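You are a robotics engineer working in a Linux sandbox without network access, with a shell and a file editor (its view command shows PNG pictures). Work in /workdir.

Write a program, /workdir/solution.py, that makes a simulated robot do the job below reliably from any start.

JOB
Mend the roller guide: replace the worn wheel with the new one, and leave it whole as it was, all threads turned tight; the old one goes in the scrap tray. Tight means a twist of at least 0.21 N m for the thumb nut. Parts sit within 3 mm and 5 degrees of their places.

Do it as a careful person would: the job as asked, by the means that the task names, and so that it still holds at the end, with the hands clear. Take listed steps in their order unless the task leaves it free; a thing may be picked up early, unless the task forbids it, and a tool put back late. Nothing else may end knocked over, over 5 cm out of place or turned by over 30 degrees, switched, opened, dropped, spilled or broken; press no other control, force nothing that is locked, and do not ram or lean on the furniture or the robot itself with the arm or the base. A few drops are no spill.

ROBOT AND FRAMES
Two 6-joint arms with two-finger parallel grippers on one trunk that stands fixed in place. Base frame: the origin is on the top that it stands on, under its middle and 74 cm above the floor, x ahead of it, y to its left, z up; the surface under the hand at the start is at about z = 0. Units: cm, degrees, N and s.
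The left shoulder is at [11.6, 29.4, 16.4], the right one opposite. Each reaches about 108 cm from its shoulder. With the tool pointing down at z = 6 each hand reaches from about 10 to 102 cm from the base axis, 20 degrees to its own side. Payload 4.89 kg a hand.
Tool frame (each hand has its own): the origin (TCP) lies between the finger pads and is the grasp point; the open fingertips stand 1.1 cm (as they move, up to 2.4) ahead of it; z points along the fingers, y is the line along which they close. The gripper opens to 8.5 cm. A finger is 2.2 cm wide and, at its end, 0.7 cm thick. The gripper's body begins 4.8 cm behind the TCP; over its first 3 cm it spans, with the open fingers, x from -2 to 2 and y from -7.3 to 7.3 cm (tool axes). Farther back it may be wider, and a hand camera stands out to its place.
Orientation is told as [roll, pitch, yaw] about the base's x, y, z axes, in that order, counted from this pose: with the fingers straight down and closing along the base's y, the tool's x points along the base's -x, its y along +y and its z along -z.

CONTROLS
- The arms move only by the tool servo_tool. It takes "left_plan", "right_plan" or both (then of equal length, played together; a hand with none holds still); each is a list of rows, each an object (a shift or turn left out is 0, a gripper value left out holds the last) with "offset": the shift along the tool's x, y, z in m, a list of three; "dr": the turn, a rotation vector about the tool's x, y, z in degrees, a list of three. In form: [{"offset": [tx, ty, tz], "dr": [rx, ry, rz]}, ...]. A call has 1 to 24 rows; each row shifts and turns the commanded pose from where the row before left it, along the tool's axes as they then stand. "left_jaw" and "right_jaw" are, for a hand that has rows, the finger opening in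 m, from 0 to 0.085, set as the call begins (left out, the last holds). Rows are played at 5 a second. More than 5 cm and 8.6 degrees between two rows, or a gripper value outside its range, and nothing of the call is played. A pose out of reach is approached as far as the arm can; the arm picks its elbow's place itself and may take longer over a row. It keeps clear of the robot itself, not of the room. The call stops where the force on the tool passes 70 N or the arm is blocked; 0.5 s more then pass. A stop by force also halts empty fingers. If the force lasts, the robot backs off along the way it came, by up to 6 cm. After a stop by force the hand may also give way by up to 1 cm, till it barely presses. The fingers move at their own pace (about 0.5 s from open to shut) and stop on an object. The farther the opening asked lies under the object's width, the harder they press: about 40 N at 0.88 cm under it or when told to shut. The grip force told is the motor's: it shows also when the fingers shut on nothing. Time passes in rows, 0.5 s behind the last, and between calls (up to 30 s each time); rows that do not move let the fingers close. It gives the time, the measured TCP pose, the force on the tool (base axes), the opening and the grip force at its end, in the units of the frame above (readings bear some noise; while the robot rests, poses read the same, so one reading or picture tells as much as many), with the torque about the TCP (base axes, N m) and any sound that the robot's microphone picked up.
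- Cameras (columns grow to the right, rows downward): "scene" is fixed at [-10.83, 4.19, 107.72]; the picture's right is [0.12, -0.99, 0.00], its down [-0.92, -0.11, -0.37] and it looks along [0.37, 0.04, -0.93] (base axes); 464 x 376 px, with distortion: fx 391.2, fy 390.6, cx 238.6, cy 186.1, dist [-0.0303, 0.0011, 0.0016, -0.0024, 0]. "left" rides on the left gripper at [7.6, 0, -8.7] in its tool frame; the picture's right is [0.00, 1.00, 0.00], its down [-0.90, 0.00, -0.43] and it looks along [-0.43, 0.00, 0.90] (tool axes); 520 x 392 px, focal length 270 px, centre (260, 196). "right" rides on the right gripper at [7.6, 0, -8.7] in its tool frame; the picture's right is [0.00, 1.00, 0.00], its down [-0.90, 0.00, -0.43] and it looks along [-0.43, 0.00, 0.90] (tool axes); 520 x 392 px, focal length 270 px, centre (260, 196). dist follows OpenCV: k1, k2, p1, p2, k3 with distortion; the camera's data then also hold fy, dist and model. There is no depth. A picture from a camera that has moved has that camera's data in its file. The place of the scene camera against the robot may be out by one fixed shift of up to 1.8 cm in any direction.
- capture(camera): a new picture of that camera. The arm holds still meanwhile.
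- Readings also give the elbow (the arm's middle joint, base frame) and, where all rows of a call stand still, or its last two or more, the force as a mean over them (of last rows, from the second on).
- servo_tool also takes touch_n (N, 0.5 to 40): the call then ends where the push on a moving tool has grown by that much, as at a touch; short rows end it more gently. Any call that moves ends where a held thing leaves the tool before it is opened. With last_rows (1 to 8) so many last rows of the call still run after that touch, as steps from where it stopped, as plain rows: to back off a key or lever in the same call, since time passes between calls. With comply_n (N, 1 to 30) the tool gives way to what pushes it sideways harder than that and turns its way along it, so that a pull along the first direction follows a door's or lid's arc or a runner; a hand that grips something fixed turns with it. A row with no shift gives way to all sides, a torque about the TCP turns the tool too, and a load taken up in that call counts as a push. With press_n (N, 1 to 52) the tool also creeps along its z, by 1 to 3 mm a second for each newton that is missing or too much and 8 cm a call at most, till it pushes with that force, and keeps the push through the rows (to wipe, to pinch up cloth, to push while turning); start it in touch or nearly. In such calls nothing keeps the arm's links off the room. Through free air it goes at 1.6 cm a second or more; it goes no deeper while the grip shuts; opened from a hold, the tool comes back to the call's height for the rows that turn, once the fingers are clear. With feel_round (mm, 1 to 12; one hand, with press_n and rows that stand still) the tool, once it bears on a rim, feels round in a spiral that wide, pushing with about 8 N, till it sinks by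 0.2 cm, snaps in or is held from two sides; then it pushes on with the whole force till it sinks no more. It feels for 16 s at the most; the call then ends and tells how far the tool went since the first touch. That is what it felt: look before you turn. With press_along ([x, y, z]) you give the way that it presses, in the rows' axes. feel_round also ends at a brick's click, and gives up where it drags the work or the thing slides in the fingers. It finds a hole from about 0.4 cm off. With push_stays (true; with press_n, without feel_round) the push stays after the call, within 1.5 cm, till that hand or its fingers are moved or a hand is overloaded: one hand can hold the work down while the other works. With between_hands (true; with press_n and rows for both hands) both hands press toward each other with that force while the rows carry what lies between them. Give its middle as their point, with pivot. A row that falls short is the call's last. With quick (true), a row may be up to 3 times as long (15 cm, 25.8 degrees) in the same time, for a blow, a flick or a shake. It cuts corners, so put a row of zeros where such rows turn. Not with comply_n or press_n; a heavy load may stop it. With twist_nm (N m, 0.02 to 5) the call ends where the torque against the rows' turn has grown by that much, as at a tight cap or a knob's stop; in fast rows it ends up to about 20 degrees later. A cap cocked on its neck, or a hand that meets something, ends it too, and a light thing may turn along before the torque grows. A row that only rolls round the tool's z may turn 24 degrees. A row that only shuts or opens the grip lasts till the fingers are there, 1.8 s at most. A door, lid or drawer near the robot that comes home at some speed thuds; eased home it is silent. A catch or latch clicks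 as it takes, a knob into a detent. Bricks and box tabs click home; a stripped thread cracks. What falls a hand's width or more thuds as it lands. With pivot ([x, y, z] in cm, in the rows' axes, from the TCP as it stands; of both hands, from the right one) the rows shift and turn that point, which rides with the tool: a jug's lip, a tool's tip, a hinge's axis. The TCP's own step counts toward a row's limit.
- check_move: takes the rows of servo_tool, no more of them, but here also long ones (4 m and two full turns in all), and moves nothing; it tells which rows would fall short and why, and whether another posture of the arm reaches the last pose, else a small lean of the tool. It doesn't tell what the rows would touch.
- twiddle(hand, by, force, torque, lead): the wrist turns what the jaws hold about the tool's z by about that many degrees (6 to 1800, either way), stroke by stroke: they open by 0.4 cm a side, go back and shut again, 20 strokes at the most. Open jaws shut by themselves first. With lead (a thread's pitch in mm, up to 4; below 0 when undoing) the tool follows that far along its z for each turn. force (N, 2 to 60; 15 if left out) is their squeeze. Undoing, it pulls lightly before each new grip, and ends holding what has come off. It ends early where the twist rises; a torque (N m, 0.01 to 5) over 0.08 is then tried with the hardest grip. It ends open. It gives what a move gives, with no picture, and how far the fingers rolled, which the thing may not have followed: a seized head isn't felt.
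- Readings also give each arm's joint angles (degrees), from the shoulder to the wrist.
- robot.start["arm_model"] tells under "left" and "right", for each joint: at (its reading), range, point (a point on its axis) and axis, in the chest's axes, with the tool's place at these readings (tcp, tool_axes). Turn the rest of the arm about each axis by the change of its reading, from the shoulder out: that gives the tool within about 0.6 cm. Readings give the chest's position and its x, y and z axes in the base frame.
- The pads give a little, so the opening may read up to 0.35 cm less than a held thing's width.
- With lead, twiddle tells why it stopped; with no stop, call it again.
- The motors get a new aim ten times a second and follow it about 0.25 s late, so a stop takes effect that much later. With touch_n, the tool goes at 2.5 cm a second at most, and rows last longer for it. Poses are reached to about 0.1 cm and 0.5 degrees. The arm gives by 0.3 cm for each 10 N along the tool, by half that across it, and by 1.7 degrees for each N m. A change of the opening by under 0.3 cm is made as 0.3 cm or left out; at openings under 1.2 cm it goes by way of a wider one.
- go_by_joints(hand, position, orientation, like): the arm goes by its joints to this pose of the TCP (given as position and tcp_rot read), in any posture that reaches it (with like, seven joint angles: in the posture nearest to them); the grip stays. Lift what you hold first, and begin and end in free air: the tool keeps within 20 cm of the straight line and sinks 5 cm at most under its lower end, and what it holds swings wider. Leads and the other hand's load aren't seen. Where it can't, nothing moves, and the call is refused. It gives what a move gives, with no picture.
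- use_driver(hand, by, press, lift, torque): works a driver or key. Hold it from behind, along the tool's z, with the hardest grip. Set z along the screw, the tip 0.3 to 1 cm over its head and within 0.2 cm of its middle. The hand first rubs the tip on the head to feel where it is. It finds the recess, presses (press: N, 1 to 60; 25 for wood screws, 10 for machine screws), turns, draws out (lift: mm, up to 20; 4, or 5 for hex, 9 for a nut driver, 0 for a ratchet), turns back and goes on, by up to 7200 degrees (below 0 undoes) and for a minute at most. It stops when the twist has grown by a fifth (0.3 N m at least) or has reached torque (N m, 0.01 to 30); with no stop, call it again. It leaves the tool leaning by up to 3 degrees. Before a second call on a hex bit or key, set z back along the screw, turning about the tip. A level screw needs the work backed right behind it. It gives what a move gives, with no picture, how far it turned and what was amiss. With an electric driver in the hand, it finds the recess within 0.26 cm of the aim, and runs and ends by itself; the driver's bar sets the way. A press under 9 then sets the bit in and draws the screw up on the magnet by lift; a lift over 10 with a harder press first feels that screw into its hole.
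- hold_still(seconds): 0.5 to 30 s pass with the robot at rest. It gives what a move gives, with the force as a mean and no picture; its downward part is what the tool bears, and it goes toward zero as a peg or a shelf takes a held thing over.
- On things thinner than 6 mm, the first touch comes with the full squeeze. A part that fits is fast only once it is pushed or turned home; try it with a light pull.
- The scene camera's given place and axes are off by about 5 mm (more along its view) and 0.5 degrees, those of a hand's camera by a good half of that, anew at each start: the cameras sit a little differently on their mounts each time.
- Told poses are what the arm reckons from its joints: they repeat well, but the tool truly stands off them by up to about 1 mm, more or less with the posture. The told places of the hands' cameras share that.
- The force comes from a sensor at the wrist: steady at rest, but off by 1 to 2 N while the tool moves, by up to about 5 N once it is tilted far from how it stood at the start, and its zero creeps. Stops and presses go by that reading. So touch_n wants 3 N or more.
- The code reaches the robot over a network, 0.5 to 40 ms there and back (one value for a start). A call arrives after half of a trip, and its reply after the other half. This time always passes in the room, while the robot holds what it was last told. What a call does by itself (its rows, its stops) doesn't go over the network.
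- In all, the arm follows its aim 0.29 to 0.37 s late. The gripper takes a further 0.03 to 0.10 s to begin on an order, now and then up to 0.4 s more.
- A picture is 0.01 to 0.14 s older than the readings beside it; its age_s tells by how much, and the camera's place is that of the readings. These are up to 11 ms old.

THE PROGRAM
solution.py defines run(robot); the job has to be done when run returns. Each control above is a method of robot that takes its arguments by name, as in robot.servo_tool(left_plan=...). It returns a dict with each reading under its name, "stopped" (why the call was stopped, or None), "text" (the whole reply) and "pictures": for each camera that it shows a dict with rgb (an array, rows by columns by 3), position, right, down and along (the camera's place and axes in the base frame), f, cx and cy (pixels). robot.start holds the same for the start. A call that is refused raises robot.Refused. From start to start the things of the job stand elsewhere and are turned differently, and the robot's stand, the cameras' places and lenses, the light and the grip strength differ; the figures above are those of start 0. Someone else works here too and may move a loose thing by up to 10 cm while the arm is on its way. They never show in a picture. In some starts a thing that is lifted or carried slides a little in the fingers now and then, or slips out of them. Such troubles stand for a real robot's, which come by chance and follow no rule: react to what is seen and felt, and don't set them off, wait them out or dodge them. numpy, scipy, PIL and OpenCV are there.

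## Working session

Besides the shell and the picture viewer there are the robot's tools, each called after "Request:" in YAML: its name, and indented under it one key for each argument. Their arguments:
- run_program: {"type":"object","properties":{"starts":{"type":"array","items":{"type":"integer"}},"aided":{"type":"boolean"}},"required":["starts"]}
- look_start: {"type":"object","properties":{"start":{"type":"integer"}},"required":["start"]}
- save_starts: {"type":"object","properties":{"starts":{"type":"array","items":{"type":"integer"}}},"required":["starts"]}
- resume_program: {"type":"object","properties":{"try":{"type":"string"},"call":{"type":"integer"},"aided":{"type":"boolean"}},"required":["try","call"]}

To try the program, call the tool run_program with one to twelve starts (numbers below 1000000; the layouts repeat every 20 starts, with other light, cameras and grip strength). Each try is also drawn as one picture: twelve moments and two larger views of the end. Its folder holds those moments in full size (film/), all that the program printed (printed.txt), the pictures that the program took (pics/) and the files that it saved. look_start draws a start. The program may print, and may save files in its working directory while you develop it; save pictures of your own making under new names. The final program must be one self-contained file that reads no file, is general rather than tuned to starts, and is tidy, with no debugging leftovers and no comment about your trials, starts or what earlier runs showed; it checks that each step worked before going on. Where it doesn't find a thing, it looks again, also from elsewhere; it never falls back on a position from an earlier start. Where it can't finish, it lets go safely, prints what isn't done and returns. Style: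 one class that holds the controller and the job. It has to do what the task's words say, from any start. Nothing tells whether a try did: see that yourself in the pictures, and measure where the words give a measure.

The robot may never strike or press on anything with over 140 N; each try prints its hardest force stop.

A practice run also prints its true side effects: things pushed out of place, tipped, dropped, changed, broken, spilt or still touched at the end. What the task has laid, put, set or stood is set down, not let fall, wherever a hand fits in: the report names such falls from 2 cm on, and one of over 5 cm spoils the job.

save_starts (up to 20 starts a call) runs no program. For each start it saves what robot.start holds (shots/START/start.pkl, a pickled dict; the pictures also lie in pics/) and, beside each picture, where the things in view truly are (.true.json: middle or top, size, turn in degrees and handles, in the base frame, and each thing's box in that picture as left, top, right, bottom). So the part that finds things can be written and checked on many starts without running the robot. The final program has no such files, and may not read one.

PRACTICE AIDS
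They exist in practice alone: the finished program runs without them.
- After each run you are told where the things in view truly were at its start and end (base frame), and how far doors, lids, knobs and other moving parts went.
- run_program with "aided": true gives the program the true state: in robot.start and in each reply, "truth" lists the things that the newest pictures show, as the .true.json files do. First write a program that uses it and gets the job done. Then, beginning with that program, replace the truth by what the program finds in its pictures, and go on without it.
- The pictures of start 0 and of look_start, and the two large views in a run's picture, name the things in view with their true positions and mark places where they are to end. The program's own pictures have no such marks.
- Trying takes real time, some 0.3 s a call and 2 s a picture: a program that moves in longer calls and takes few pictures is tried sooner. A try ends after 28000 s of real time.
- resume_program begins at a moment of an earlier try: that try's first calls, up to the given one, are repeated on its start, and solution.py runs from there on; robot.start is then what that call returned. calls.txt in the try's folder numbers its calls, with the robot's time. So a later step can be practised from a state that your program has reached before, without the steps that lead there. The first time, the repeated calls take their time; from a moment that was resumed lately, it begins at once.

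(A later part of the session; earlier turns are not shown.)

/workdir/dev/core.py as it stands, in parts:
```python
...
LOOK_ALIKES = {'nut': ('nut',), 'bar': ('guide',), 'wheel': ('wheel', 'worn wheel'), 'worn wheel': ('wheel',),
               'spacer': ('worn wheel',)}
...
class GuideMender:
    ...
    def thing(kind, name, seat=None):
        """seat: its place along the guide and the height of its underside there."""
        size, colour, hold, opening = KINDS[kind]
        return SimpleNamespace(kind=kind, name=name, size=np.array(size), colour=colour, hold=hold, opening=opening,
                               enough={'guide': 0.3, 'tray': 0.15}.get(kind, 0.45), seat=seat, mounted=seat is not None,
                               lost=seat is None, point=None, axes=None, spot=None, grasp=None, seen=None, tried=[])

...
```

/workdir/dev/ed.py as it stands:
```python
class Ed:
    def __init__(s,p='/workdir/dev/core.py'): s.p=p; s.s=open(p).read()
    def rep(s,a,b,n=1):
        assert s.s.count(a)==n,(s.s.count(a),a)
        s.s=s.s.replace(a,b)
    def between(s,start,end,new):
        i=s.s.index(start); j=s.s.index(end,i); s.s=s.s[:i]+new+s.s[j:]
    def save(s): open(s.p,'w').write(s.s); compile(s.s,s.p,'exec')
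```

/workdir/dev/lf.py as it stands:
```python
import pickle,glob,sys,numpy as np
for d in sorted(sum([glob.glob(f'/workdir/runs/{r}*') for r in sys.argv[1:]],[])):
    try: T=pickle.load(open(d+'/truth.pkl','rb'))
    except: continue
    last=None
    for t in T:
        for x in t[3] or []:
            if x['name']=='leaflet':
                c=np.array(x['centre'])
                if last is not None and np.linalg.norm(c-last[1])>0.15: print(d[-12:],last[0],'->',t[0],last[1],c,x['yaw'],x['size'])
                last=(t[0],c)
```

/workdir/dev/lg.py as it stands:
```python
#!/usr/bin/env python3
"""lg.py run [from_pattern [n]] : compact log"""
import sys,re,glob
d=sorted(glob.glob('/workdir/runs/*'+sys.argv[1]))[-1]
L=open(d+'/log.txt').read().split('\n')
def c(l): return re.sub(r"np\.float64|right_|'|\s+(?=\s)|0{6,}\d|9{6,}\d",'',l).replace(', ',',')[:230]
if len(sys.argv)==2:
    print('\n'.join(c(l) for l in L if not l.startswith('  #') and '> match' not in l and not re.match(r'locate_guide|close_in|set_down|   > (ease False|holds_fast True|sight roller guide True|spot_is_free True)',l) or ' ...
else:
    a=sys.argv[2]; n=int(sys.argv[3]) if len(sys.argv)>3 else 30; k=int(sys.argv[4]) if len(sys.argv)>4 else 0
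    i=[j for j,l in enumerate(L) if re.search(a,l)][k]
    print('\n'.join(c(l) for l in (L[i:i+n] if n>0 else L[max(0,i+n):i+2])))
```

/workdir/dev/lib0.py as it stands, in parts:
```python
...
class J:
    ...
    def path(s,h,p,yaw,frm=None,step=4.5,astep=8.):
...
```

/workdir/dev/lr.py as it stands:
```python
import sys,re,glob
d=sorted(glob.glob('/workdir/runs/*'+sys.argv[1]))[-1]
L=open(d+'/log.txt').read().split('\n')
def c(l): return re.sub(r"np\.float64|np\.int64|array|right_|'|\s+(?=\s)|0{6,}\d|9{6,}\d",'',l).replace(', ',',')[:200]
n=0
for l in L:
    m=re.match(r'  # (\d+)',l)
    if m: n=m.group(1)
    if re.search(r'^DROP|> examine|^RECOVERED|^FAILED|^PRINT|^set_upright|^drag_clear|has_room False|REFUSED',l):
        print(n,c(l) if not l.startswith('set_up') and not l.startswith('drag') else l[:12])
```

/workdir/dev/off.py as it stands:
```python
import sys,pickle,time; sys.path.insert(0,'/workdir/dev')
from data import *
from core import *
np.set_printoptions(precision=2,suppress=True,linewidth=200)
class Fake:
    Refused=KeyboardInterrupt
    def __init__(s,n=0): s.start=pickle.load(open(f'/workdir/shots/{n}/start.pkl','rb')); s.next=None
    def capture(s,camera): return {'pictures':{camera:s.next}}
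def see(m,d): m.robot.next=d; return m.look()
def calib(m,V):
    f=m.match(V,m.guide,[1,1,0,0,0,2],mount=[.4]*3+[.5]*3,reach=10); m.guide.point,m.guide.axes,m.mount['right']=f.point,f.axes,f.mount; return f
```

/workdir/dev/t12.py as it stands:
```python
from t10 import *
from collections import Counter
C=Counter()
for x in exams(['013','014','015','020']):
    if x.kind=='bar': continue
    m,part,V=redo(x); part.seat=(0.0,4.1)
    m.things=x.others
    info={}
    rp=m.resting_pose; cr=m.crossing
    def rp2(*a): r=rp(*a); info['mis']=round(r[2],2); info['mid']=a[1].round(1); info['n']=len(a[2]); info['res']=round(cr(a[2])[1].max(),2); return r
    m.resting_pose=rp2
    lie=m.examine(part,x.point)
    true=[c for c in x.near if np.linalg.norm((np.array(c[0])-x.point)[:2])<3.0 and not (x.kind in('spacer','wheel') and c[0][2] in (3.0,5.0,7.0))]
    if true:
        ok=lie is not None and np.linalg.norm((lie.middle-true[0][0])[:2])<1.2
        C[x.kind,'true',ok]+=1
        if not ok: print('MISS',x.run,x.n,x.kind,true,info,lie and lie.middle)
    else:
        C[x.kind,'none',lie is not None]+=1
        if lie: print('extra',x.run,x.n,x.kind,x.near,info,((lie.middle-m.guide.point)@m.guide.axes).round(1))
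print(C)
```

```bash
cd /workdir/dev; cat > /tmp/e9.py <<'E'
import sys; sys.path.insert(0,'/workdir/dev')
from ed import Ed
e=Ed()
e.rep('''            alike = other.kind in LOOK_ALIKES.get(thing.kind, ()) or (thing.kind == 'spacer' and other.mounted)
''','''            alike = other.kind in LOOK_ALIKES.get(thing.kind, ())
            if (thing.kind, other.kind) == ('spacer', 'wheel'):
                alike = other.mounted                          # only the shade within a stack looks black
''')
e.rep("'spacer': ('worn wheel',)}","'spacer': ('worn wheel', 'spacer')}")
e.save()
E
python /tmp/e9.py; sed -i "s/exams(\['013','014','015','020'\])/exams(['014','015','020','021','022'])/; s/if x.kind=='bar': continue/if x.kind!='spacer': continue/" t12.py; python t12.py | cut -c1-200; python t7.py 2>&1 | cut -c1-250 | awk '{print $1, $(NF-12),$(NF-11),$(NF-10),$(NF-9),$(NF-8),$(NF-7),$(NF-6),$(NF-5),$(NF-4),$(NF-3),$(NF-2),$(NF-1)}' | head -12
```

```text
extra 015_start44 396 spacer [] {'mis': np.float64(0.1), 'mid': array([42.2,  6.1,  1.5]), 'n': 4, 'res': np.float64(0.13)} [  1.2 -15.9   1.5]
extra 015_start44 435 spacer [] {'mis': np.float64(0.04), 'mid': array([35.1, 11.2,  1.2]), 'n': 4, 'res': np.float64(0.08)} [ 6.3 -8.8  1.2]
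MISS 015_start49 439 spacer [([28.9, -8.6, 2.4], 0, -116.0)] {'mis': np.float64(0.23), 'mid': array([28.7, -8. ,  1.7]), 'n': 2, 'res': np.float64(0.62)} None
MISS 015_start49 538 spacer [([28.9, -8.6, 2.4], 0, -116.0)] {'mis': np.float64(0.25), 'mid': array([29.4, -7.8,  3.4]), 'n': 2, 'res': np.float64(0.15)} None
MISS 015_start49 586 spacer [([28.9, -8.6, 2.4], 0, -116.0)] {'mis': np.float64(0.3), 'mid': array([27.3, -8.6,  3.5]), 'n': 2, 'res': np.float64(0.68)} None
MISS 015_start49 682 spacer [([28.9, -8.6, 2.4], 0, -116.0)] {'mis': np.float64(0.14), 'mid': array([28.3, -8. ,  1.2]), 'n': 2, 'res': np.float64(1.06)} None
Counter({('spacer', 'none', False): 167, ('spacer', 'true', np.True_): 51, ('spacer', 'true', False): 4, ('spacer', 'none', True): 2})
0 9.77] 90 ['bar(13,7)w19', 'wheel(36,-10)w11', 'spacer(18,-10)w9', 'nut(44,-11)w9', 'nut(34,-18)w3', ('lean', array([ 46. , -18.5]))]
2 5.05] 90 ['bar(44,6)w-1', 'wheel(18,2)w15', 'spacer(18,-6)w10', 'nut(19,-14)w8', 'nut(40,25)w6', ('lean', array([ 11.5, -11. ]))]
3 4.88] 90 ['bar(44,6)w9', 'wheel(18,6)w15', 'spacer(18,-4)w13', 'nut(18,-11)w8', 'nut(19,16)w14', ('lean', array([ 41.5, -26. ]))]
5 [21.64 9.79] 90 ['bar(24,-17)w5', 'wheel(12,10)w8', 'spacer(20,-11)w7', 'nut(28,-23)w0', 'nut(32,31)w-8', ('lean', array([ 34., -32.]))]
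6 9.91] 90 ['bar(18,10)w14', 'wheel(44,2)w12', 'spacer(44,-6)w15', 'nut(38,-11)w9', 'nut(34,34)w4', ('lean', array([ 46. , -21.5]))]
8 [31.54 9.84] 90 ['bar(14,8)w19', 'wheel(43,6)w8', 'spacer(22,10)w15', 'nut(43,-4)w15', 'nut(34,34)w2', ('lean', array([13. , -3.5]))]
9 [26.7 4.76] 90 ['bar(13,10)w12', 'wheel(13,-12)w10', 'spacer(26,-17)w5', 'nut(20,-16)w7', 'nut(19,16)w8', ('lean', array([11.5, 1. ]))]
10 [26.58 9.94] 90 ['bar(25,-16)w5', 'wheel(16,-5)w11', 'spacer(12,13)w15', 'nut(44,-5)w9', 'nut(34,30)w-3', ('lean', array([11.5, 1. ]))]
12 -0.29] 90 ['bar(37,-16)w14', 'wheel(30,20)w2', 'spacer(12,-11)w10', 'nut(46,-17)w7', 'nut(12,13)w17', ('lean', array([ 44.5, -20. ]))]
13 4.86] 90 ['bar(13,10)w18', 'wheel(38,-5)w13', 'spacer(36,4)w8', 'nut(26,-17)w4', 'nut(34,25)w2', ('lean', array([ 38.5, -23. ]))]
16 -5.24] 90 ['bar(18,-5)w12', 'wheel(36,19)w2', 'spacer(24,-5)w14', 'nut(42,-20)w13', 'nut(31,26)w6', ('lean', array([ 11.5, -14. ]))]
18 93 [26.48 -0.17] 90 ['bar(40,1)w0', 'wheel(13,10)w18', 'spacer(13,-10)w10', 'nut(34,-22)w4', 'nut(34,20)w7', ('lean', array([16., 16.]))]
```

```bash
cd /workdir; cp dev/core.py dev/core_v7.py; awk 'length>120{print FILENAME": "FNR": "length}' dev/core.py; cat dev/core.py dev/debug.py dev/exp_slip.py > solution.py; python -m py_compile solution.py && echo ok; rm -rf __pycache__
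```

```text
ok
```

Request:
run_program:
  starts: [130,135,120,122,125,129,133,137]
  aided: true

```text
start 130: the program ran to its end; ended at 1971 s after 1375 calls; force stops 0; side effects: lg bar was dropped, not set down; lg low1 was dropped, not set down; lg high1 was dropped, not set down; picture: runs/023_start130/film.png
truly, at the start (base frame, cm): wheel middle [26.5, 17.4, 3.0], turned -90.0 degrees; wheel middle [26.5, 17.4, 7.0], turned -90.0 degrees; wheel middle [15.8, 6.0, 1.1], turned -38.0 degrees; wheel middle [26.5, 10.0, 7.0], turned -90.0 degrees; wheel middle [26.5, 2.6, 3.0], turned -90.0 degrees; wheel middle [26.5, 2.6, 7.0], turned -90.0 degrees; tie bar middle [26.5, 10.0, 8.8], turned -90.0 degrees; thumb nut middle [26.5, 23.2, 10.6], turned -90.0 degrees; thumb nut middle [26.5, -3.2, 10.6], turned -90.0 degrees; worn wheel middle [26.5, 10.0, 3.0], turned -90.0 degrees; scrap top [39.9, -22.7, 0.4], turned -78.0 degrees; leaflet middle [53.5, 22.2, 13.3], turned -103.0 degrees; scrap tray middle [39.9, -22.7, 1.8], turned -78.0 degrees; tape measure middle [64.0, -42.0, 3.3], turned -70.0 degrees
truly, at the end (base frame, cm): 
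With the new wheel: the fingers did not get it.
With the tie bar: the fingers did not get it.
With the tie bar: the fingers did not get it.
With the tie bar: the fingers did not get it.
With the tie bar: the fingers did not get it.
With the tie bar: the fingers did not get it.
With the tie bar: the fingers did not get it.
Stopped: too many mishaps with the tie bar. Not done: fit the tie bar; fit the thumb nut 2; fit the thumb nut

start 135: the program ran to its end; ended at 1601 s after 1157 calls; force stops 0; side effects: none; picture: runs/023_start135/film.png
truly, at the start (base frame, cm): wheel middle [31.5, 12.4, 3.0], turned -90.0 degrees; wheel middle [31.5, 12.4, 7.0], turned -90.0 degrees; wheel middle [31.5, 5.0, 7.0], turned -90.0 degrees; wheel middle [31.5, -2.4, 3.0], turned -90.0 degrees; wheel middle [31.5, -2.4, 7.0], turned -90.0 degrees; tie bar middle [31.5, 5.0, 8.8], turned -90.0 degrees; thumb nut middle [31.5, 18.2, 10.6], turned -90.0 degrees; thumb nut middle [31.5, -8.2, 10.6], turned -90.0 degrees; worn wheel middle [31.5, 5.0, 3.0], turned -90.0 degrees; scrap top [45.2, -24.8, 0.4], turned -60.0 degrees; scrap tray middle [45.2, -24.8, 1.8], turned -60.0 degrees; leaflet middle [64.8, 7.5, 13.3], turned -88.0 degrees; guide base middle [31.5, 5.0, 5.1], turned -90.0 degrees; tape measure middle [69.0, -47.0, 3.3], turned -70.0 degrees
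truly, at the end (base frame, cm): wheel middle [31.4, 12.3, 3.0], turned -90.0 degrees; wheel middle [31.4, 12.3, 7.0], turned -90.0 degrees; wheel middle [31.4, 5.0, 3.0], turned 50.0 degrees; wheel middle [31.4, 5.0, 7.0], turned 180.0 degrees; wheel middle [31.3, -2.5, 3.0], turned -90.0 degrees; wheel middle [31.3, -2.5, 7.0], turned -90.0 degrees; tie bar middle [31.3, 5.0, 8.8], turned -90.0 degrees; thumb nut middle [31.4, 18.1, 10.6], turned -83.0 degrees; thumb nut middle [31.3, -8.3, 10.6], turned 43.0 degrees; worn wheel middle [44.8, -25.0, 1.5], turned -165.0 degrees; scrap top [45.2, -24.8, 0.4], turned -60.0 degrees; guide base middle [31.4, 4.9, 5.1], turned -90.0 degrees; leaflet middle [64.8, 7.5, 13.3], turned -88.0 degrees
With the spacer: the fingers did not get it.
The guide is mended.

start 120: the program ran to its end; ended at 1764 s after 1225 calls; force stops 0; side effects: none; picture: runs/023_start120/film.png
truly, at the start (base frame, cm): wheel middle [26.5, 17.4, 3.0], turned -90.0 degrees; wheel middle [26.5, 17.4, 7.0], turned -90.0 degrees; wheel middle [12.9, 27.8, 1.1], turned 24.0 degrees; wheel middle [26.5, 10.0, 7.0], turned -90.0 degrees; wheel middle [26.5, 2.6, 3.0], turned -90.0 degrees; wheel middle [26.5, 2.6, 7.0], turned -90.0 degrees; tie bar middle [26.5, 10.0, 8.8], turned -90.0 degrees; thumb nut middle [26.5, 23.2, 10.6], turned -90.0 degrees; thumb nut middle [26.5, -3.2, 10.6], turned -90.0 degrees; worn wheel middle [26.5, 10.0, 3.0], turned -90.0 degrees; leaflet middle [48.3, 18.3, 13.3], turned -75.0 degrees; guide base middle [26.5, 10.0, 5.1], turned -90.0 degrees
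truly, at the end (base frame, cm): wheel middle [26.4, 17.4, 3.0], turned -90.0 degrees; wheel middle [26.4, 17.4, 7.0], turned -90.0 degrees; wheel middle [26.4, 10.0, 3.0], turned -7.0 degrees; wheel middle [26.4, 10.0, 7.0], turned 173.0 degrees; wheel middle [26.4, 2.6, 3.0], turned -90.0 degrees; wheel middle [26.4, 2.6, 7.0], turned -90.0 degrees; tie bar middle [26.4, 10.0, 8.8], turned -90.0 degrees; thumb nut middle [26.4, 23.2, 10.6], turned 27.0 degrees; thumb nut middle [26.4, -3.2, 10.6], turned 94.0 degrees; worn wheel middle [20.3, -21.6, 1.5], turned -30.0 degrees; scrap top [19.8, -21.6, 0.4], turned -93.0 degrees; guide base middle [26.4, 10.0, 5.1], turned -90.0 degrees; leaflet middle [48.3, 18.3, 13.3], turned -75.0 degrees; scrap tray middle [19.8, -21.6, 1.8], turned -93.0 degrees
With the spacer: the fingers did not get it.
With the tie bar: it has slid in the fingers.
The guide is mended.

start 122: the program ran to its end; ended at 1328 s after 945 calls; force stops 0; side effects: none; picture: runs/023_start122/film.png
truly, at the start (base frame, cm): wheel middle [31.5, 12.4, 3.0], turned -90.0 degrees; wheel middle [31.5, 12.4, 7.0], turned -90.0 degrees; wheel middle [17.6, 13.4, 1.1], turned 179.0 degrees; wheel middle [31.5, 5.0, 7.0], turned -90.0 degrees; wheel middle [31.5, -2.4, 3.0], turned -90.0 degrees; wheel middle [31.5, -2.4, 7.0], turned -90.0 degrees; tie bar middle [31.5, 5.0, 8.8], turned -90.0 degrees; thumb nut middle [31.5, 18.2, 10.6], turned -90.0 degrees; thumb nut middle [31.5, -8.2, 10.6], turned -90.0 degrees; worn wheel middle [31.5, 5.0, 3.0], turned -90.0 degrees; scrap top [32.8, -23.5, 0.4], turned -122.0 degrees; leaflet middle [62.5, -2.3, 13.3], turned -105.0 degrees; scrap tray middle [32.8, -23.5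, 1.8], turned -122.0 degrees; guide base middle [31.5, 5.0, 5.1], turned -90.0 degrees; tape measure middle [69.0, -47.0, 3.3], turned -70.0 degrees
truly, at the end (base frame, cm): wheel middle [31.4, 12.4, 3.0], turned -91.0 degrees; wheel middle [31.4, 12.4, 7.0], turned -91.0 degrees; wheel middle [31.3, 5.0, 3.0], turned 179.0 degrees; wheel middle [31.3, 5.0, 7.0], turned -96.0 degrees; wheel middle [31.2, -2.4, 3.0], turned -91.0 degrees; wheel middle [31.2, -2.4, 7.0], turned -91.0 degrees; tie bar middle [31.3, 5.0, 8.8], turned -91.0 degrees; thumb nut middle [31.5, 18.2, 10.6], turned -125.0 degrees; thumb nut middle [31.2, -8.2, 10.6], turned 91.0 degrees; worn wheel middle [33.4, -23.7, 1.5], turned 160.0 degrees; scrap top [32.8, -23.5, 0.4], turned -122.0 degrees; guide base middle [31.3, 5.0, 5.1], turned -91.0 degrees; scrap tray middle [32.8, -23.5, 1.8], turned -122.0 degrees; leaflet middle [62.5, -2.3, 13.3], turned -105.0 degrees
The guide is mended.

start 125: the program ran to its end; ended at 864 s after 550 calls; force stops 0; side effects: none; picture: runs/023_start125/film.png
truly, at the start (base frame, cm): wheel middle [21.5, 17.4, 3.0], turned -90.0 degrees; wheel middle [21.5, 17.4, 7.0], turned -90.0 degrees; wheel middle [10.7, 20.5, 1.1], turned -76.0 degrees; wheel middle [21.5, 10.0, 7.0], turned -90.0 degrees; wheel middle [21.5, 2.6, 3.0], turned -90.0 degrees; wheel middle [21.5, 2.6, 7.0], turned -90.0 degrees; tie bar middle [21.5, 10.0, 8.8], turned -90.0 degrees; thumb nut middle [21.5, 23.2, 10.6], turned -90.0 degrees; thumb nut middle [21.5, -3.2, 10.6], turned -90.0 degrees; worn wheel middle [21.5, 10.0, 3.0], turned -90.0 degrees; scrap top [10.6, -12.1, 0.4], turned -90.0 degrees; leaflet middle [43.6,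 1.3, 13.3], turned -97.0 degrees; guide base middle [21.5, 10.0, 5.1], turned -90.0 degrees; scrap tray middle [10.6, -12.1, 1.8], turned -90.0 degrees
truly, at the end (base frame, cm): wheel middle [21.5, 17.4, 3.0], turned -90.0 degrees; wheel middle [21.5, 17.4, 7.0], turned -90.0 degrees; wheel middle [10.7, 20.5, 1.1], turned -76.0 degrees; wheel middle [21.5, 10.0, 7.0], turned -90.0 degrees; wheel middle [21.5, 2.6, 3.0], turned -90.0 degrees; wheel middle [21.5, 2.6, 7.0], turned -90.0 degrees; tie bar middle [29.9, 2.4, 0.6], turned -86.0 degrees; thumb nut middle [32.4, 31.1, 1.2], turned -80.0 degrees; thumb nut middle [41.6, -29.0, 1.2], turned -65.0 degrees; worn wheel middle [21.5, 10.0, 3.0], turned -90.0 degrees; scrap top [10.6, -12.1, 0.4], turned -90.0 degrees; guide base middle [21.5, 10.0, 5.1], turned -90.0 degrees; leaflet middle [43.6, 1.3, 13.3], turned -97.0 degrees; scrap tray middle [10.6, -12.1, 1.8], turned -90.0 degrees
With the tie bar: the fingers did not get it.
With the tie bar: the fingers did not get it.
With the tie bar: the fingers did not get it.
With the tie bar: the fingers did not get it.
With the tie bar: the fingers did not get it.
With the tie bar: the fingers did not get it.
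Stopped: too many mishaps with the tie bar. Not done: take off the tie bar; take off the upper wheel; take off

start 129: the program ran to its end; ended at 2017 s after 1312 calls; force stops 0; side effects: lg high1 was dropped, not set down; lg bar was dropped, not set down; lg low1 was dropped, not set down; picture: runs/023_start129/film.png
truly, at the start (base frame, cm): wheel middle [26.5, 12.4, 3.0], turned -90.0 degrees; wheel middle [26.5, 12.4, 7.0], turned -90.0 degrees; wheel middle [37.0, 27.0, 1.1], turned 0.0 degrees; wheel middle [26.5, 5.0, 7.0], turned -90.0 degrees; wheel middle [26.5, -2.4, 3.0], turned -90.0 degrees; wheel middle [26.5, -2.4, 7.0], turned -90.0 degrees; tie bar middle [26.5, 5.0, 8.8], turned -90.0 degrees; thumb nut middle [26.5, 18.2, 10.6], turned -90.0 degrees; thumb nut middle [26.5, -8.2, 10.6], turned -90.0 degrees; worn wheel middle [26.5, 5.0, 3.0], turned -90.0 degrees; scrap top [20.5, -28.8, 0.4], turned -66.0 degrees; leaflet middle [48.1, -4.4, 13.3], turned -99.0 degrees; guide base middle [26.5, 5.0, 5.1], turned -90.0 degrees
truly, at the end (base frame, cm): wheel middle [26.3, 12.3, 3.0], turned -90.0 degrees; wheel middle [26.4, 12.3, 7.0], turned -90.0 degrees; wheel middle [26.3, 4.8, 3.0], turned -134.0 degrees; wheel middle [26.3, 4.9, 7.0], turned 174.0 degrees; wheel middle [26.3, -2.5, 3.0], turned -90.0 degrees; wheel middle [26.3, -2.6, 7.0], turned -90.0 degrees; tie bar middle [26.3, 4.9, 8.8], turned -90.0 degrees; thumb nut middle [26.4, 18.1, 10.6], turned -10.0 degrees; thumb nut middle [26.3, -8.3, 10.6], turned 12.0 degrees; worn wheel middle [20.5, -28.8, 1.5], turned -135.0 degrees; scrap top [20.5, -28.8, 0.4], turned -66.0 degrees; guide base middle [26.3, 4.9, 5.1], turned -90.0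 degrees; leaflet middle [48.1, -4.4, 13.3], turned -99.0 degrees
With the thumb nut 2: it has slid in the fingers.
With the thumb nut 1: the fingers did not get it.
The guide is mended.

start 133: the program ran to its end; ended at 1508 s after 1001 calls; force stops 0; side effects: none; picture: runs/023_start133/film.png
truly, at the start (base frame, cm): wheel middle [26.5, 12.4, 3.0], turned -90.0 degrees; wheel middle [26.5, 12.4, 7.0], turned -90.0 degrees; wheel middle [37.9, 13.7, 1.1], turned -136.0 degrees; wheel middle [26.5, 5.0, 7.0], turned -90.0 degrees; wheel middle [26.5, -2.4, 3.0], turned -90.0 degrees; wheel middle [26.5, -2.4, 7.0], turned -90.0 degrees; tie bar middle [26.5, 5.0, 8.8], turned -90.0 degrees; thumb nut middle [26.5, 18.2, 10.6], turned -90.0 degrees; thumb nut middle [26.5, -8.2, 10.6], turned -90.0 degrees; worn wheel middle [26.5, 5.0, 3.0], turned -90.0 degrees; scrap top [14.3, -23.2, 0.4], turned -123.0 degrees; leaflet middle [55.4, 14.5, 13.3], turned -85.0 degrees; tape measure middle [64.0, -47.0, 3.3], turned -70.0 degrees
truly, at the end (base frame, cm): wheel middle [26.5, 12.4, 3.0], turned -90.0 degrees; wheel middle [26.5, 12.4, 7.0], turned -90.0 degrees; wheel middle [26.4, 4.9, 3.0], turned 133.0 degrees; wheel middle [26.4, 5.0, 7.0], turned -90.0 degrees; wheel middle [26.4, -2.4, 3.0], turned -90.0 degrees; wheel middle [26.3, -2.4, 7.0], turned -90.0 degrees; tie bar middle [26.4, 4.9, 8.8], turned -90.0 degrees; thumb nut middle [26.5, 18.2, 10.6], turned -53.0 degrees; thumb nut middle [26.3, -8.2, 10.6], turned 29.0 degrees; worn wheel middle [14.9, -23.2, 1.5], turned -60.0 degrees; scrap top [14.3, -23.2, 0.4], turned -123.0 degrees; guide base middle [26.4, 5.0, 5.1], turned -90.0 degrees; leaflet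 middle [55.4, 14.5, 13.3], turned -85.0 degrees; scrap tray middle [14.3, -23.2, 1.8], turned -123.0 degrees
With the thumb nut 2: the fingers did not get it.
The guide is mended.

start 137: the program ran to its end; ended at 605 s after 401 calls; force stops 0; side effects: none; picture: runs/023_start137/film.png
truly, at the start (base frame, cm): wheel middle [31.5, 7.4, 3.0], turned -90.0 degrees; black spacer middle [31.5, 7.4, 5.0], turned -90.0 degrees; wheel middle [31.5, 7.4, 7.0], turned -90.0 degrees; wheel middle [30.5, 28.4, 1.1], turned -68.0 degrees; black spacer middle [31.5, 0.0, 5.0], turned -90.0 degrees; wheel middle [31.5, 0.0, 7.0], turned -90.0 degrees; wheel middle [31.5, -7.4, 3.0], turned -90.0 degrees; black spacer middle [31.5, -7.4, 5.0], turned -90.0 degrees; wheel middle [31.5, -7.4, 7.0], turned -90.0 degrees; tie bar middle [31.5, 0.0, 8.8], turned -90.0 degrees; thumb nut middle [31.5, 13.2, 10.6], turned -90.0 degrees; thumb nut middle [31.5, -13.2, 10.6], turned -90.0 degrees; worn wheel middle [31.5, 0.0, 3.0], turned -90.0 degrees; scrap top [25.1, -31.6, 0.4], turned -83.0 degrees; leaflet middle [62.7, 13.3, 13.3], turned -80.0 degrees; guide base middle [31.5, 0.0, 5.1], turned -90.0 degrees
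truly, at the end (base frame, cm): wheel middle [31.4, 7.4, 3.0], turned -90.0 degrees; black spacer middle [31.4, 7.4, 5.0], turned -90.0 degrees; wheel middle [31.4, 7.4, 7.0], turned -90.0 degrees; wheel middle [30.5, 28.4, 1.1], turned -68.0 degrees; black spacer middle [31.4, 0.0, 5.0], turned -92.0 degrees; wheel middle [31.4, 0.0, 7.0], turned -92.0 degrees; wheel middle [31.4, -7.4, 3.0], turned -90.0 degrees; black spacer middle [31.4, -7.4, 5.0], turned -90.0 degrees; wheel middle [31.4, -7.4, 7.0], turned -90.0 degrees; tie bar middle [36.0, 0.3, 0.6], turned -90.0 degrees; thumb nut middle [19.1, 16.1, 1.2], turned -113.0 degrees; thumb nut middle [17.6, -12.4, 1.2], turned -35.0 degrees; worn wheel middle [31.4, 0.0, 3.0], turned -92.0 degrees; scrap top [25.1, -31.6, 0.4], turned -83.0 degrees; guide base middle [31.4, 0.0, 5.1], turned -90.0 degrees; scrap tray middle [25.1, -31.6, 1.8], turned -83.0 degrees
Stopped: the tie bar cannot be stood upright. Not done: take off the tie bar; take off the upper wheel; take o
```

```bash
cd /workdir/dev; python lf.py 023; for r in 125 137; do python lr.py 023_start$r | grep -v 'PRINT Done' | cut -c1-150 | sed -n 1,14p; done; python lr.py 023_start130 | grep -v 'PRINT Done' | cut -c1-150 | tail -16; python lg.py 023_start137 '^drag_clear' 14 1 | grep -v '> match' | sed -e 's/ T \[.*//' | cut -c1-150
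```

```text
023_start130 696 -> 715 [53.5 22.2 13.3] [54.5 22.3 13.3] -100.0 [42.0, 19.3, 26.5]
170 DROP tie bar [27.93 1.9 32.06]
172 PRINT With the tie bar: it slipped out of the fingers.
201  > examine tie bar [27.94 2.1 0. ] (([27.94,2.05,1. ]),0,185.91343688964844,4) TRUE [([27.9,2.1,0.6],0,-84.0)]
201  > has_room False
201 drag_clear t
258 PRINT With the tie bar: the fingers did not get it.
307 PRINT With the tie bar: the fingers did not get it.
356 PRINT With the tie bar: the fingers did not get it.
385  > examine tie bar [29.89 4.21 0. ] None TRUE [([29.9,2.4,0.6],0,-86.0)]
428 PRINT With the tie bar: the fingers did not get it.
476 PRINT With the tie bar: the fingers did not get it.
505  > examine tie bar [29.9 4.24 0. ] None TRUE [([29.9,2.4,0.6],0,-86.0)]
546 PRINT With the tie bar: the fingers did not get it.
548 PRINT Stopped: too many mishaps with the tie bar. Not done: take off the tie bar; take off the upper wheel; take off the spacer; put the worn whee
166 DROP tie bar [35.37 0.29 16. ]
168 PRINT With the tie bar: it slipped out of the fingers.
204  > examine tie bar [29.4 0.01 0. ] (([29.28,-0.32,1. ]),0,179.57355499267578,2) TRUE []
204 drag_clear t
231  > examine tie bar [29.43 0.3 0. ] (([29.38,-1.42,1. ]),0,180.356781989336,3) TRUE []
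231 drag_clear t
258  > examine tie bar [29.48 0.28 0. ] (([29.27,-0.34,1. ]),0,179.53739166259766,3) TRUE []
258 drag_clear t
285  > examine tie bar [29.43 0.25 0. ] (([29.65,0.05,1. ]),0,179.78511810302734,3) TRUE []
285 drag_clear t
312  > examine tie bar [29.43 0.26 0. ] (([29.6 ,0.06,1. ]),0,179.91622161865234,3) TRUE []
312 drag_clear t
339  > examine tie bar [29.42 0.24 0. ] (([29.22,-0.28,1. ]),0,179.30288696289062,3) TRUE []
339 drag_clear t
907  > examine tie bar [56.37 60.46 0. ] None TRUE []
929  > examine tie bar [ 8.32 -23.04 0. ] None TRUE []
949 PRINT With the tie bar: the fingers did not get it.
1010  > examine tie bar [56.94 60.47 0. ] None TRUE []
1032  > examine tie bar [ 7.22 -24.36 0. ] None TRUE []
1053 PRINT With the tie bar: the fingers did not get it.
1114  > examine tie bar [56.74 60.16 0. ] None TRUE []
1136  > examine tie bar [ 7.22 -24.21 0. ] None TRUE []
1160 PRINT With the tie bar: the fingers did not get it.
1221  > examine tie bar [56.32 60.48 0. ] None TRUE []
1244  > examine tie bar [ 7. -24.77 0. ] None TRUE []
1267 PRINT With the tie bar: the fingers did not get it.
1328  > examine tie bar [56.49 60.18 0. ] None TRUE []
1350  > examine tie bar [ 7.77 -24.06 0. ] None TRUE []
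1371 PRINT With the tie bar: the fingers did not get it.
1373 PRINT Stopped: too many mishaps with the tie bar. Not done: fit the tie bar; fit the thumb nut 2; fit the thumb nut 1; check the guide.
drag_clear tie bar view 
 # 232 386.3 r 12 {jaw: 0.015} [29.43,-1.42,16.59] [0.0,0.4,0.7] F [-0.1,-0.1,-0.2]
 # 233 387.1 r 1 [29.43,-1.41,16.59] [-0.1,0.4,0.5] F [0.01,-0.16,-0.21]
 # 234 390.5 r 24 {touch_n: 5} [29.42,-1.42,10.5] [0.0,0.4,0.5] F [-0.1,0.0,0.7]
 # 235 391.7 r 3 {press_n: 10} [29.41,-1.37,10.48] [0.2,0.2,0.6] F [-1.72,-0.67,8.16]
 # 236 394.8 r 12 {press_n: 10} [26.01,-1.45,8.71] [0.0,0.1,0.5] F [0.4,-0.8,0.2]
 # 237 396.2 r 4 [25.99,-1.45,16.51] [0.0,0.1,0.5] F [0.3,-0.4,-0.8]
 # 238 check every row is in reach
 # 239 399.2 r 12 {jaw: 0.085} [26.08,-7.54,29.45] [0.1,-0.2,91.8] F [-0.1,0.0,-0.8]
 # 240 400.1 r 1 [26.09,-7.53,29.45] [0.1,-0.2,91.7] F [0.04,-0.17,-0.7]
 # 241 capture
 # 242 check every row is in reach
 # 243 401.2 r 2 [29.46,-5.76,27.01] [-0.2,0.2,89.6] F [0.0,-0.5,-0.4]
 # 244 402.4 r 3 [29.43,-5.65,17.47] [0.4,0.0,90.2] F [-0.2,-0.5,0.1]
```

View /workdir/runs/023_start130/film.png

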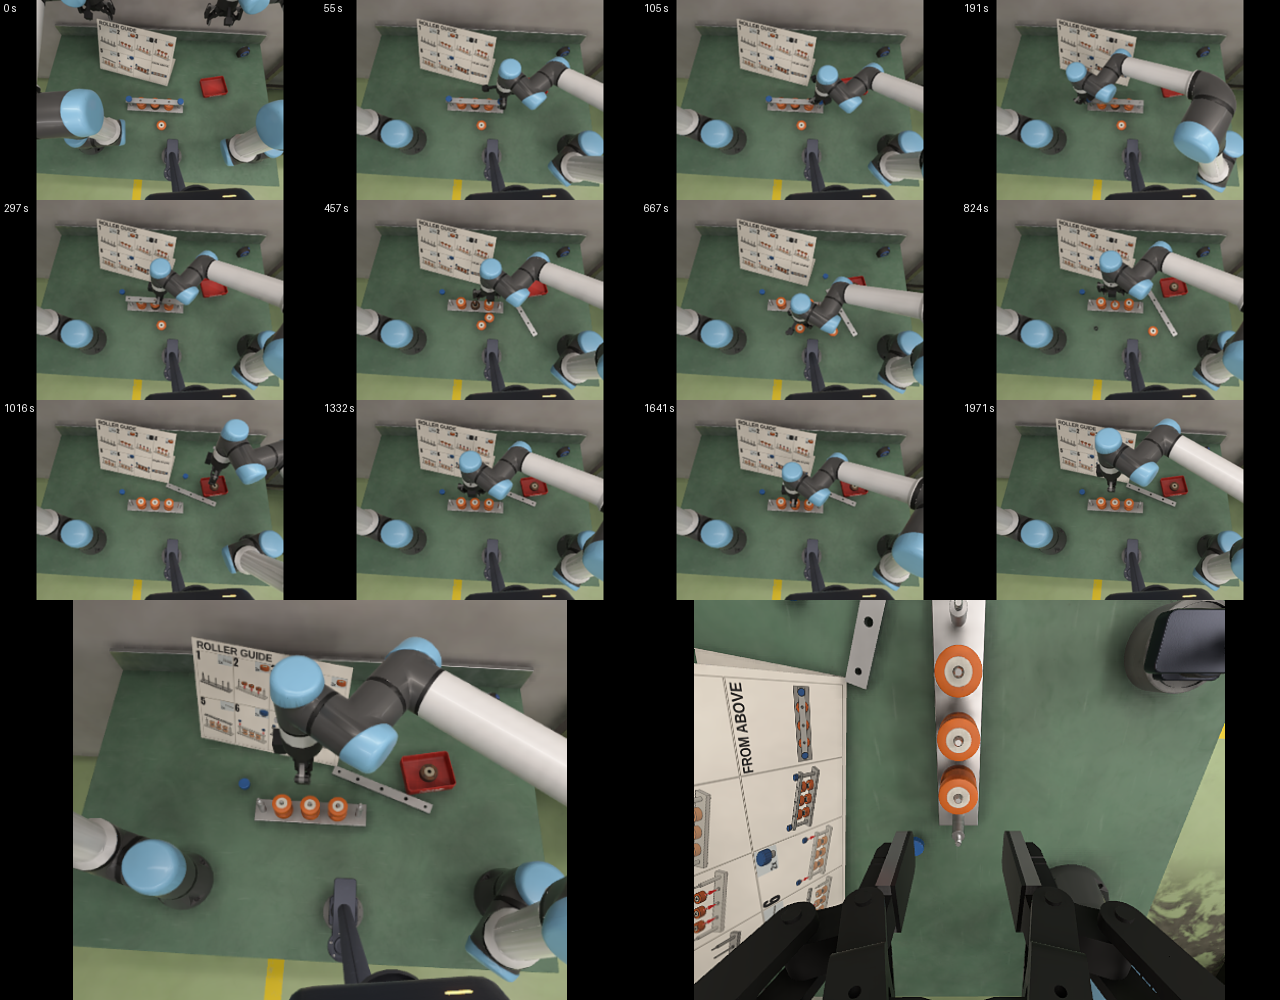

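```bash
cd /workdir/dev; grep -a 'sight roller guide' ../runs/023_start137/log.txt | tail -4 | cut -c1-100; python lg.py 023_start137 'PRINT With the tie bar: it slipped' 22 | grep -E 'match|sight' | cut -c1-160; grep -n "def recover" -B2 -A18 core.py | head -5; cat exp_rec.py | head -40
```

```text
   > sight roller guide True [31.42  0.09  0.  ] 89.56
   > sight roller guide True [31.39  0.07  0.  ] 89.89
   > sight roller guide True [34.33  0.06  0.  ] 90.05
   > sight roller guide True [34.35  0.07  0.  ] 90.06
 > match roller guide [34.33 0.06 0. ] [ 0. 0. 90.05] 0.5
 > match roller guide [31.35 0.07 0. ] [ 0. 0. 89.91] 0.29
 > sight roller guide True [34.33 0.06 0. ] 90.05
 > match roller guide [34.35 0.07 0. ] [ 0. 0. 90.06] 0.5
 > match roller guide [34.35 0.07 0. ] [ 0. 0. 90.06] 0.5
 > sight roller guide True [34.35 0.07 0. ] 90.06
309-    # ------------------------------------------------------------------ lost parts
310-
311:    def recover(self, part):
312-        """Find a part that has fallen or been moved, and get it to stand free on the table."""
313-        if not part.lost:

def run(robot):
    import zlib
    rng = np.random.default_rng(zlib.crc32(robot.start['text'].encode()))
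    p = _Proxy(robot); p.m = m = GuideMender(p)
    def drop(part):
        side = rng.choice([-1, 1]) if m.tall is None else -1
        side = 1 if m.guide.axes[0, 1] < 0 else -1
        if rng.random() < 0.35 and m.on_map(m.tall, m.on_guide(part.seat[0], 0, -10 * side)) > 5: side = -side
        aside = side * (rng.uniform(2.0, 4.5) if part.kind in ('bar', 'wheel', 'worn wheel') else rng.uniform(1.2, 3.5))
        q = m.on_guide(part.seat[0] + rng.uniform(-1, 1), m.entry(part) + part.hold + 1.0 + (part.kind != 'nut') * 1.5, aside)
        yaw = m.nearest(m.yaw_of(m.guide.axes) + (0 if part.kind == 'bar' else rng.uniform(-80, 80)), 180, m.heading(q))
        m.go([*q[:2], HOVER + 1], yaw); m.settle(q, m.turned(yaw) @ DOWN)
        m.held = None; m.set_jaw(part.opening); m.rise()
        part.point, part.lost, part.mounted = m.tool()[0] * [1, 1, 0], True, False
        _w('DROP', part.name, round(aside, 1))
    def once(part):
        m.fetch(part, 'right'); drop(part)
    try:
        worn, above = m.prepare()
        for part in m.nuts + [m.bar] + above + [worn]:
            try:
                for i in range(2):
                    m.persist(once, part)
                    m.persist(m.recover, part)
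                    _w('RECOVERED', part.name, 'mounted' if part.mounted else (part.point, _near(m, part, part.point)), m.state['time_s'])
                    if part.mounted: break
                m.persist(m.set_aside, part)
            except RuntimeError as e:
                _w('FAILED', part.name, e); m.back_off()
                if part.mounted: m.things.remove(part)
    except Exception:
        _w(_tb.format_exc()); _print(_tb.format_exc()[-400:])
```

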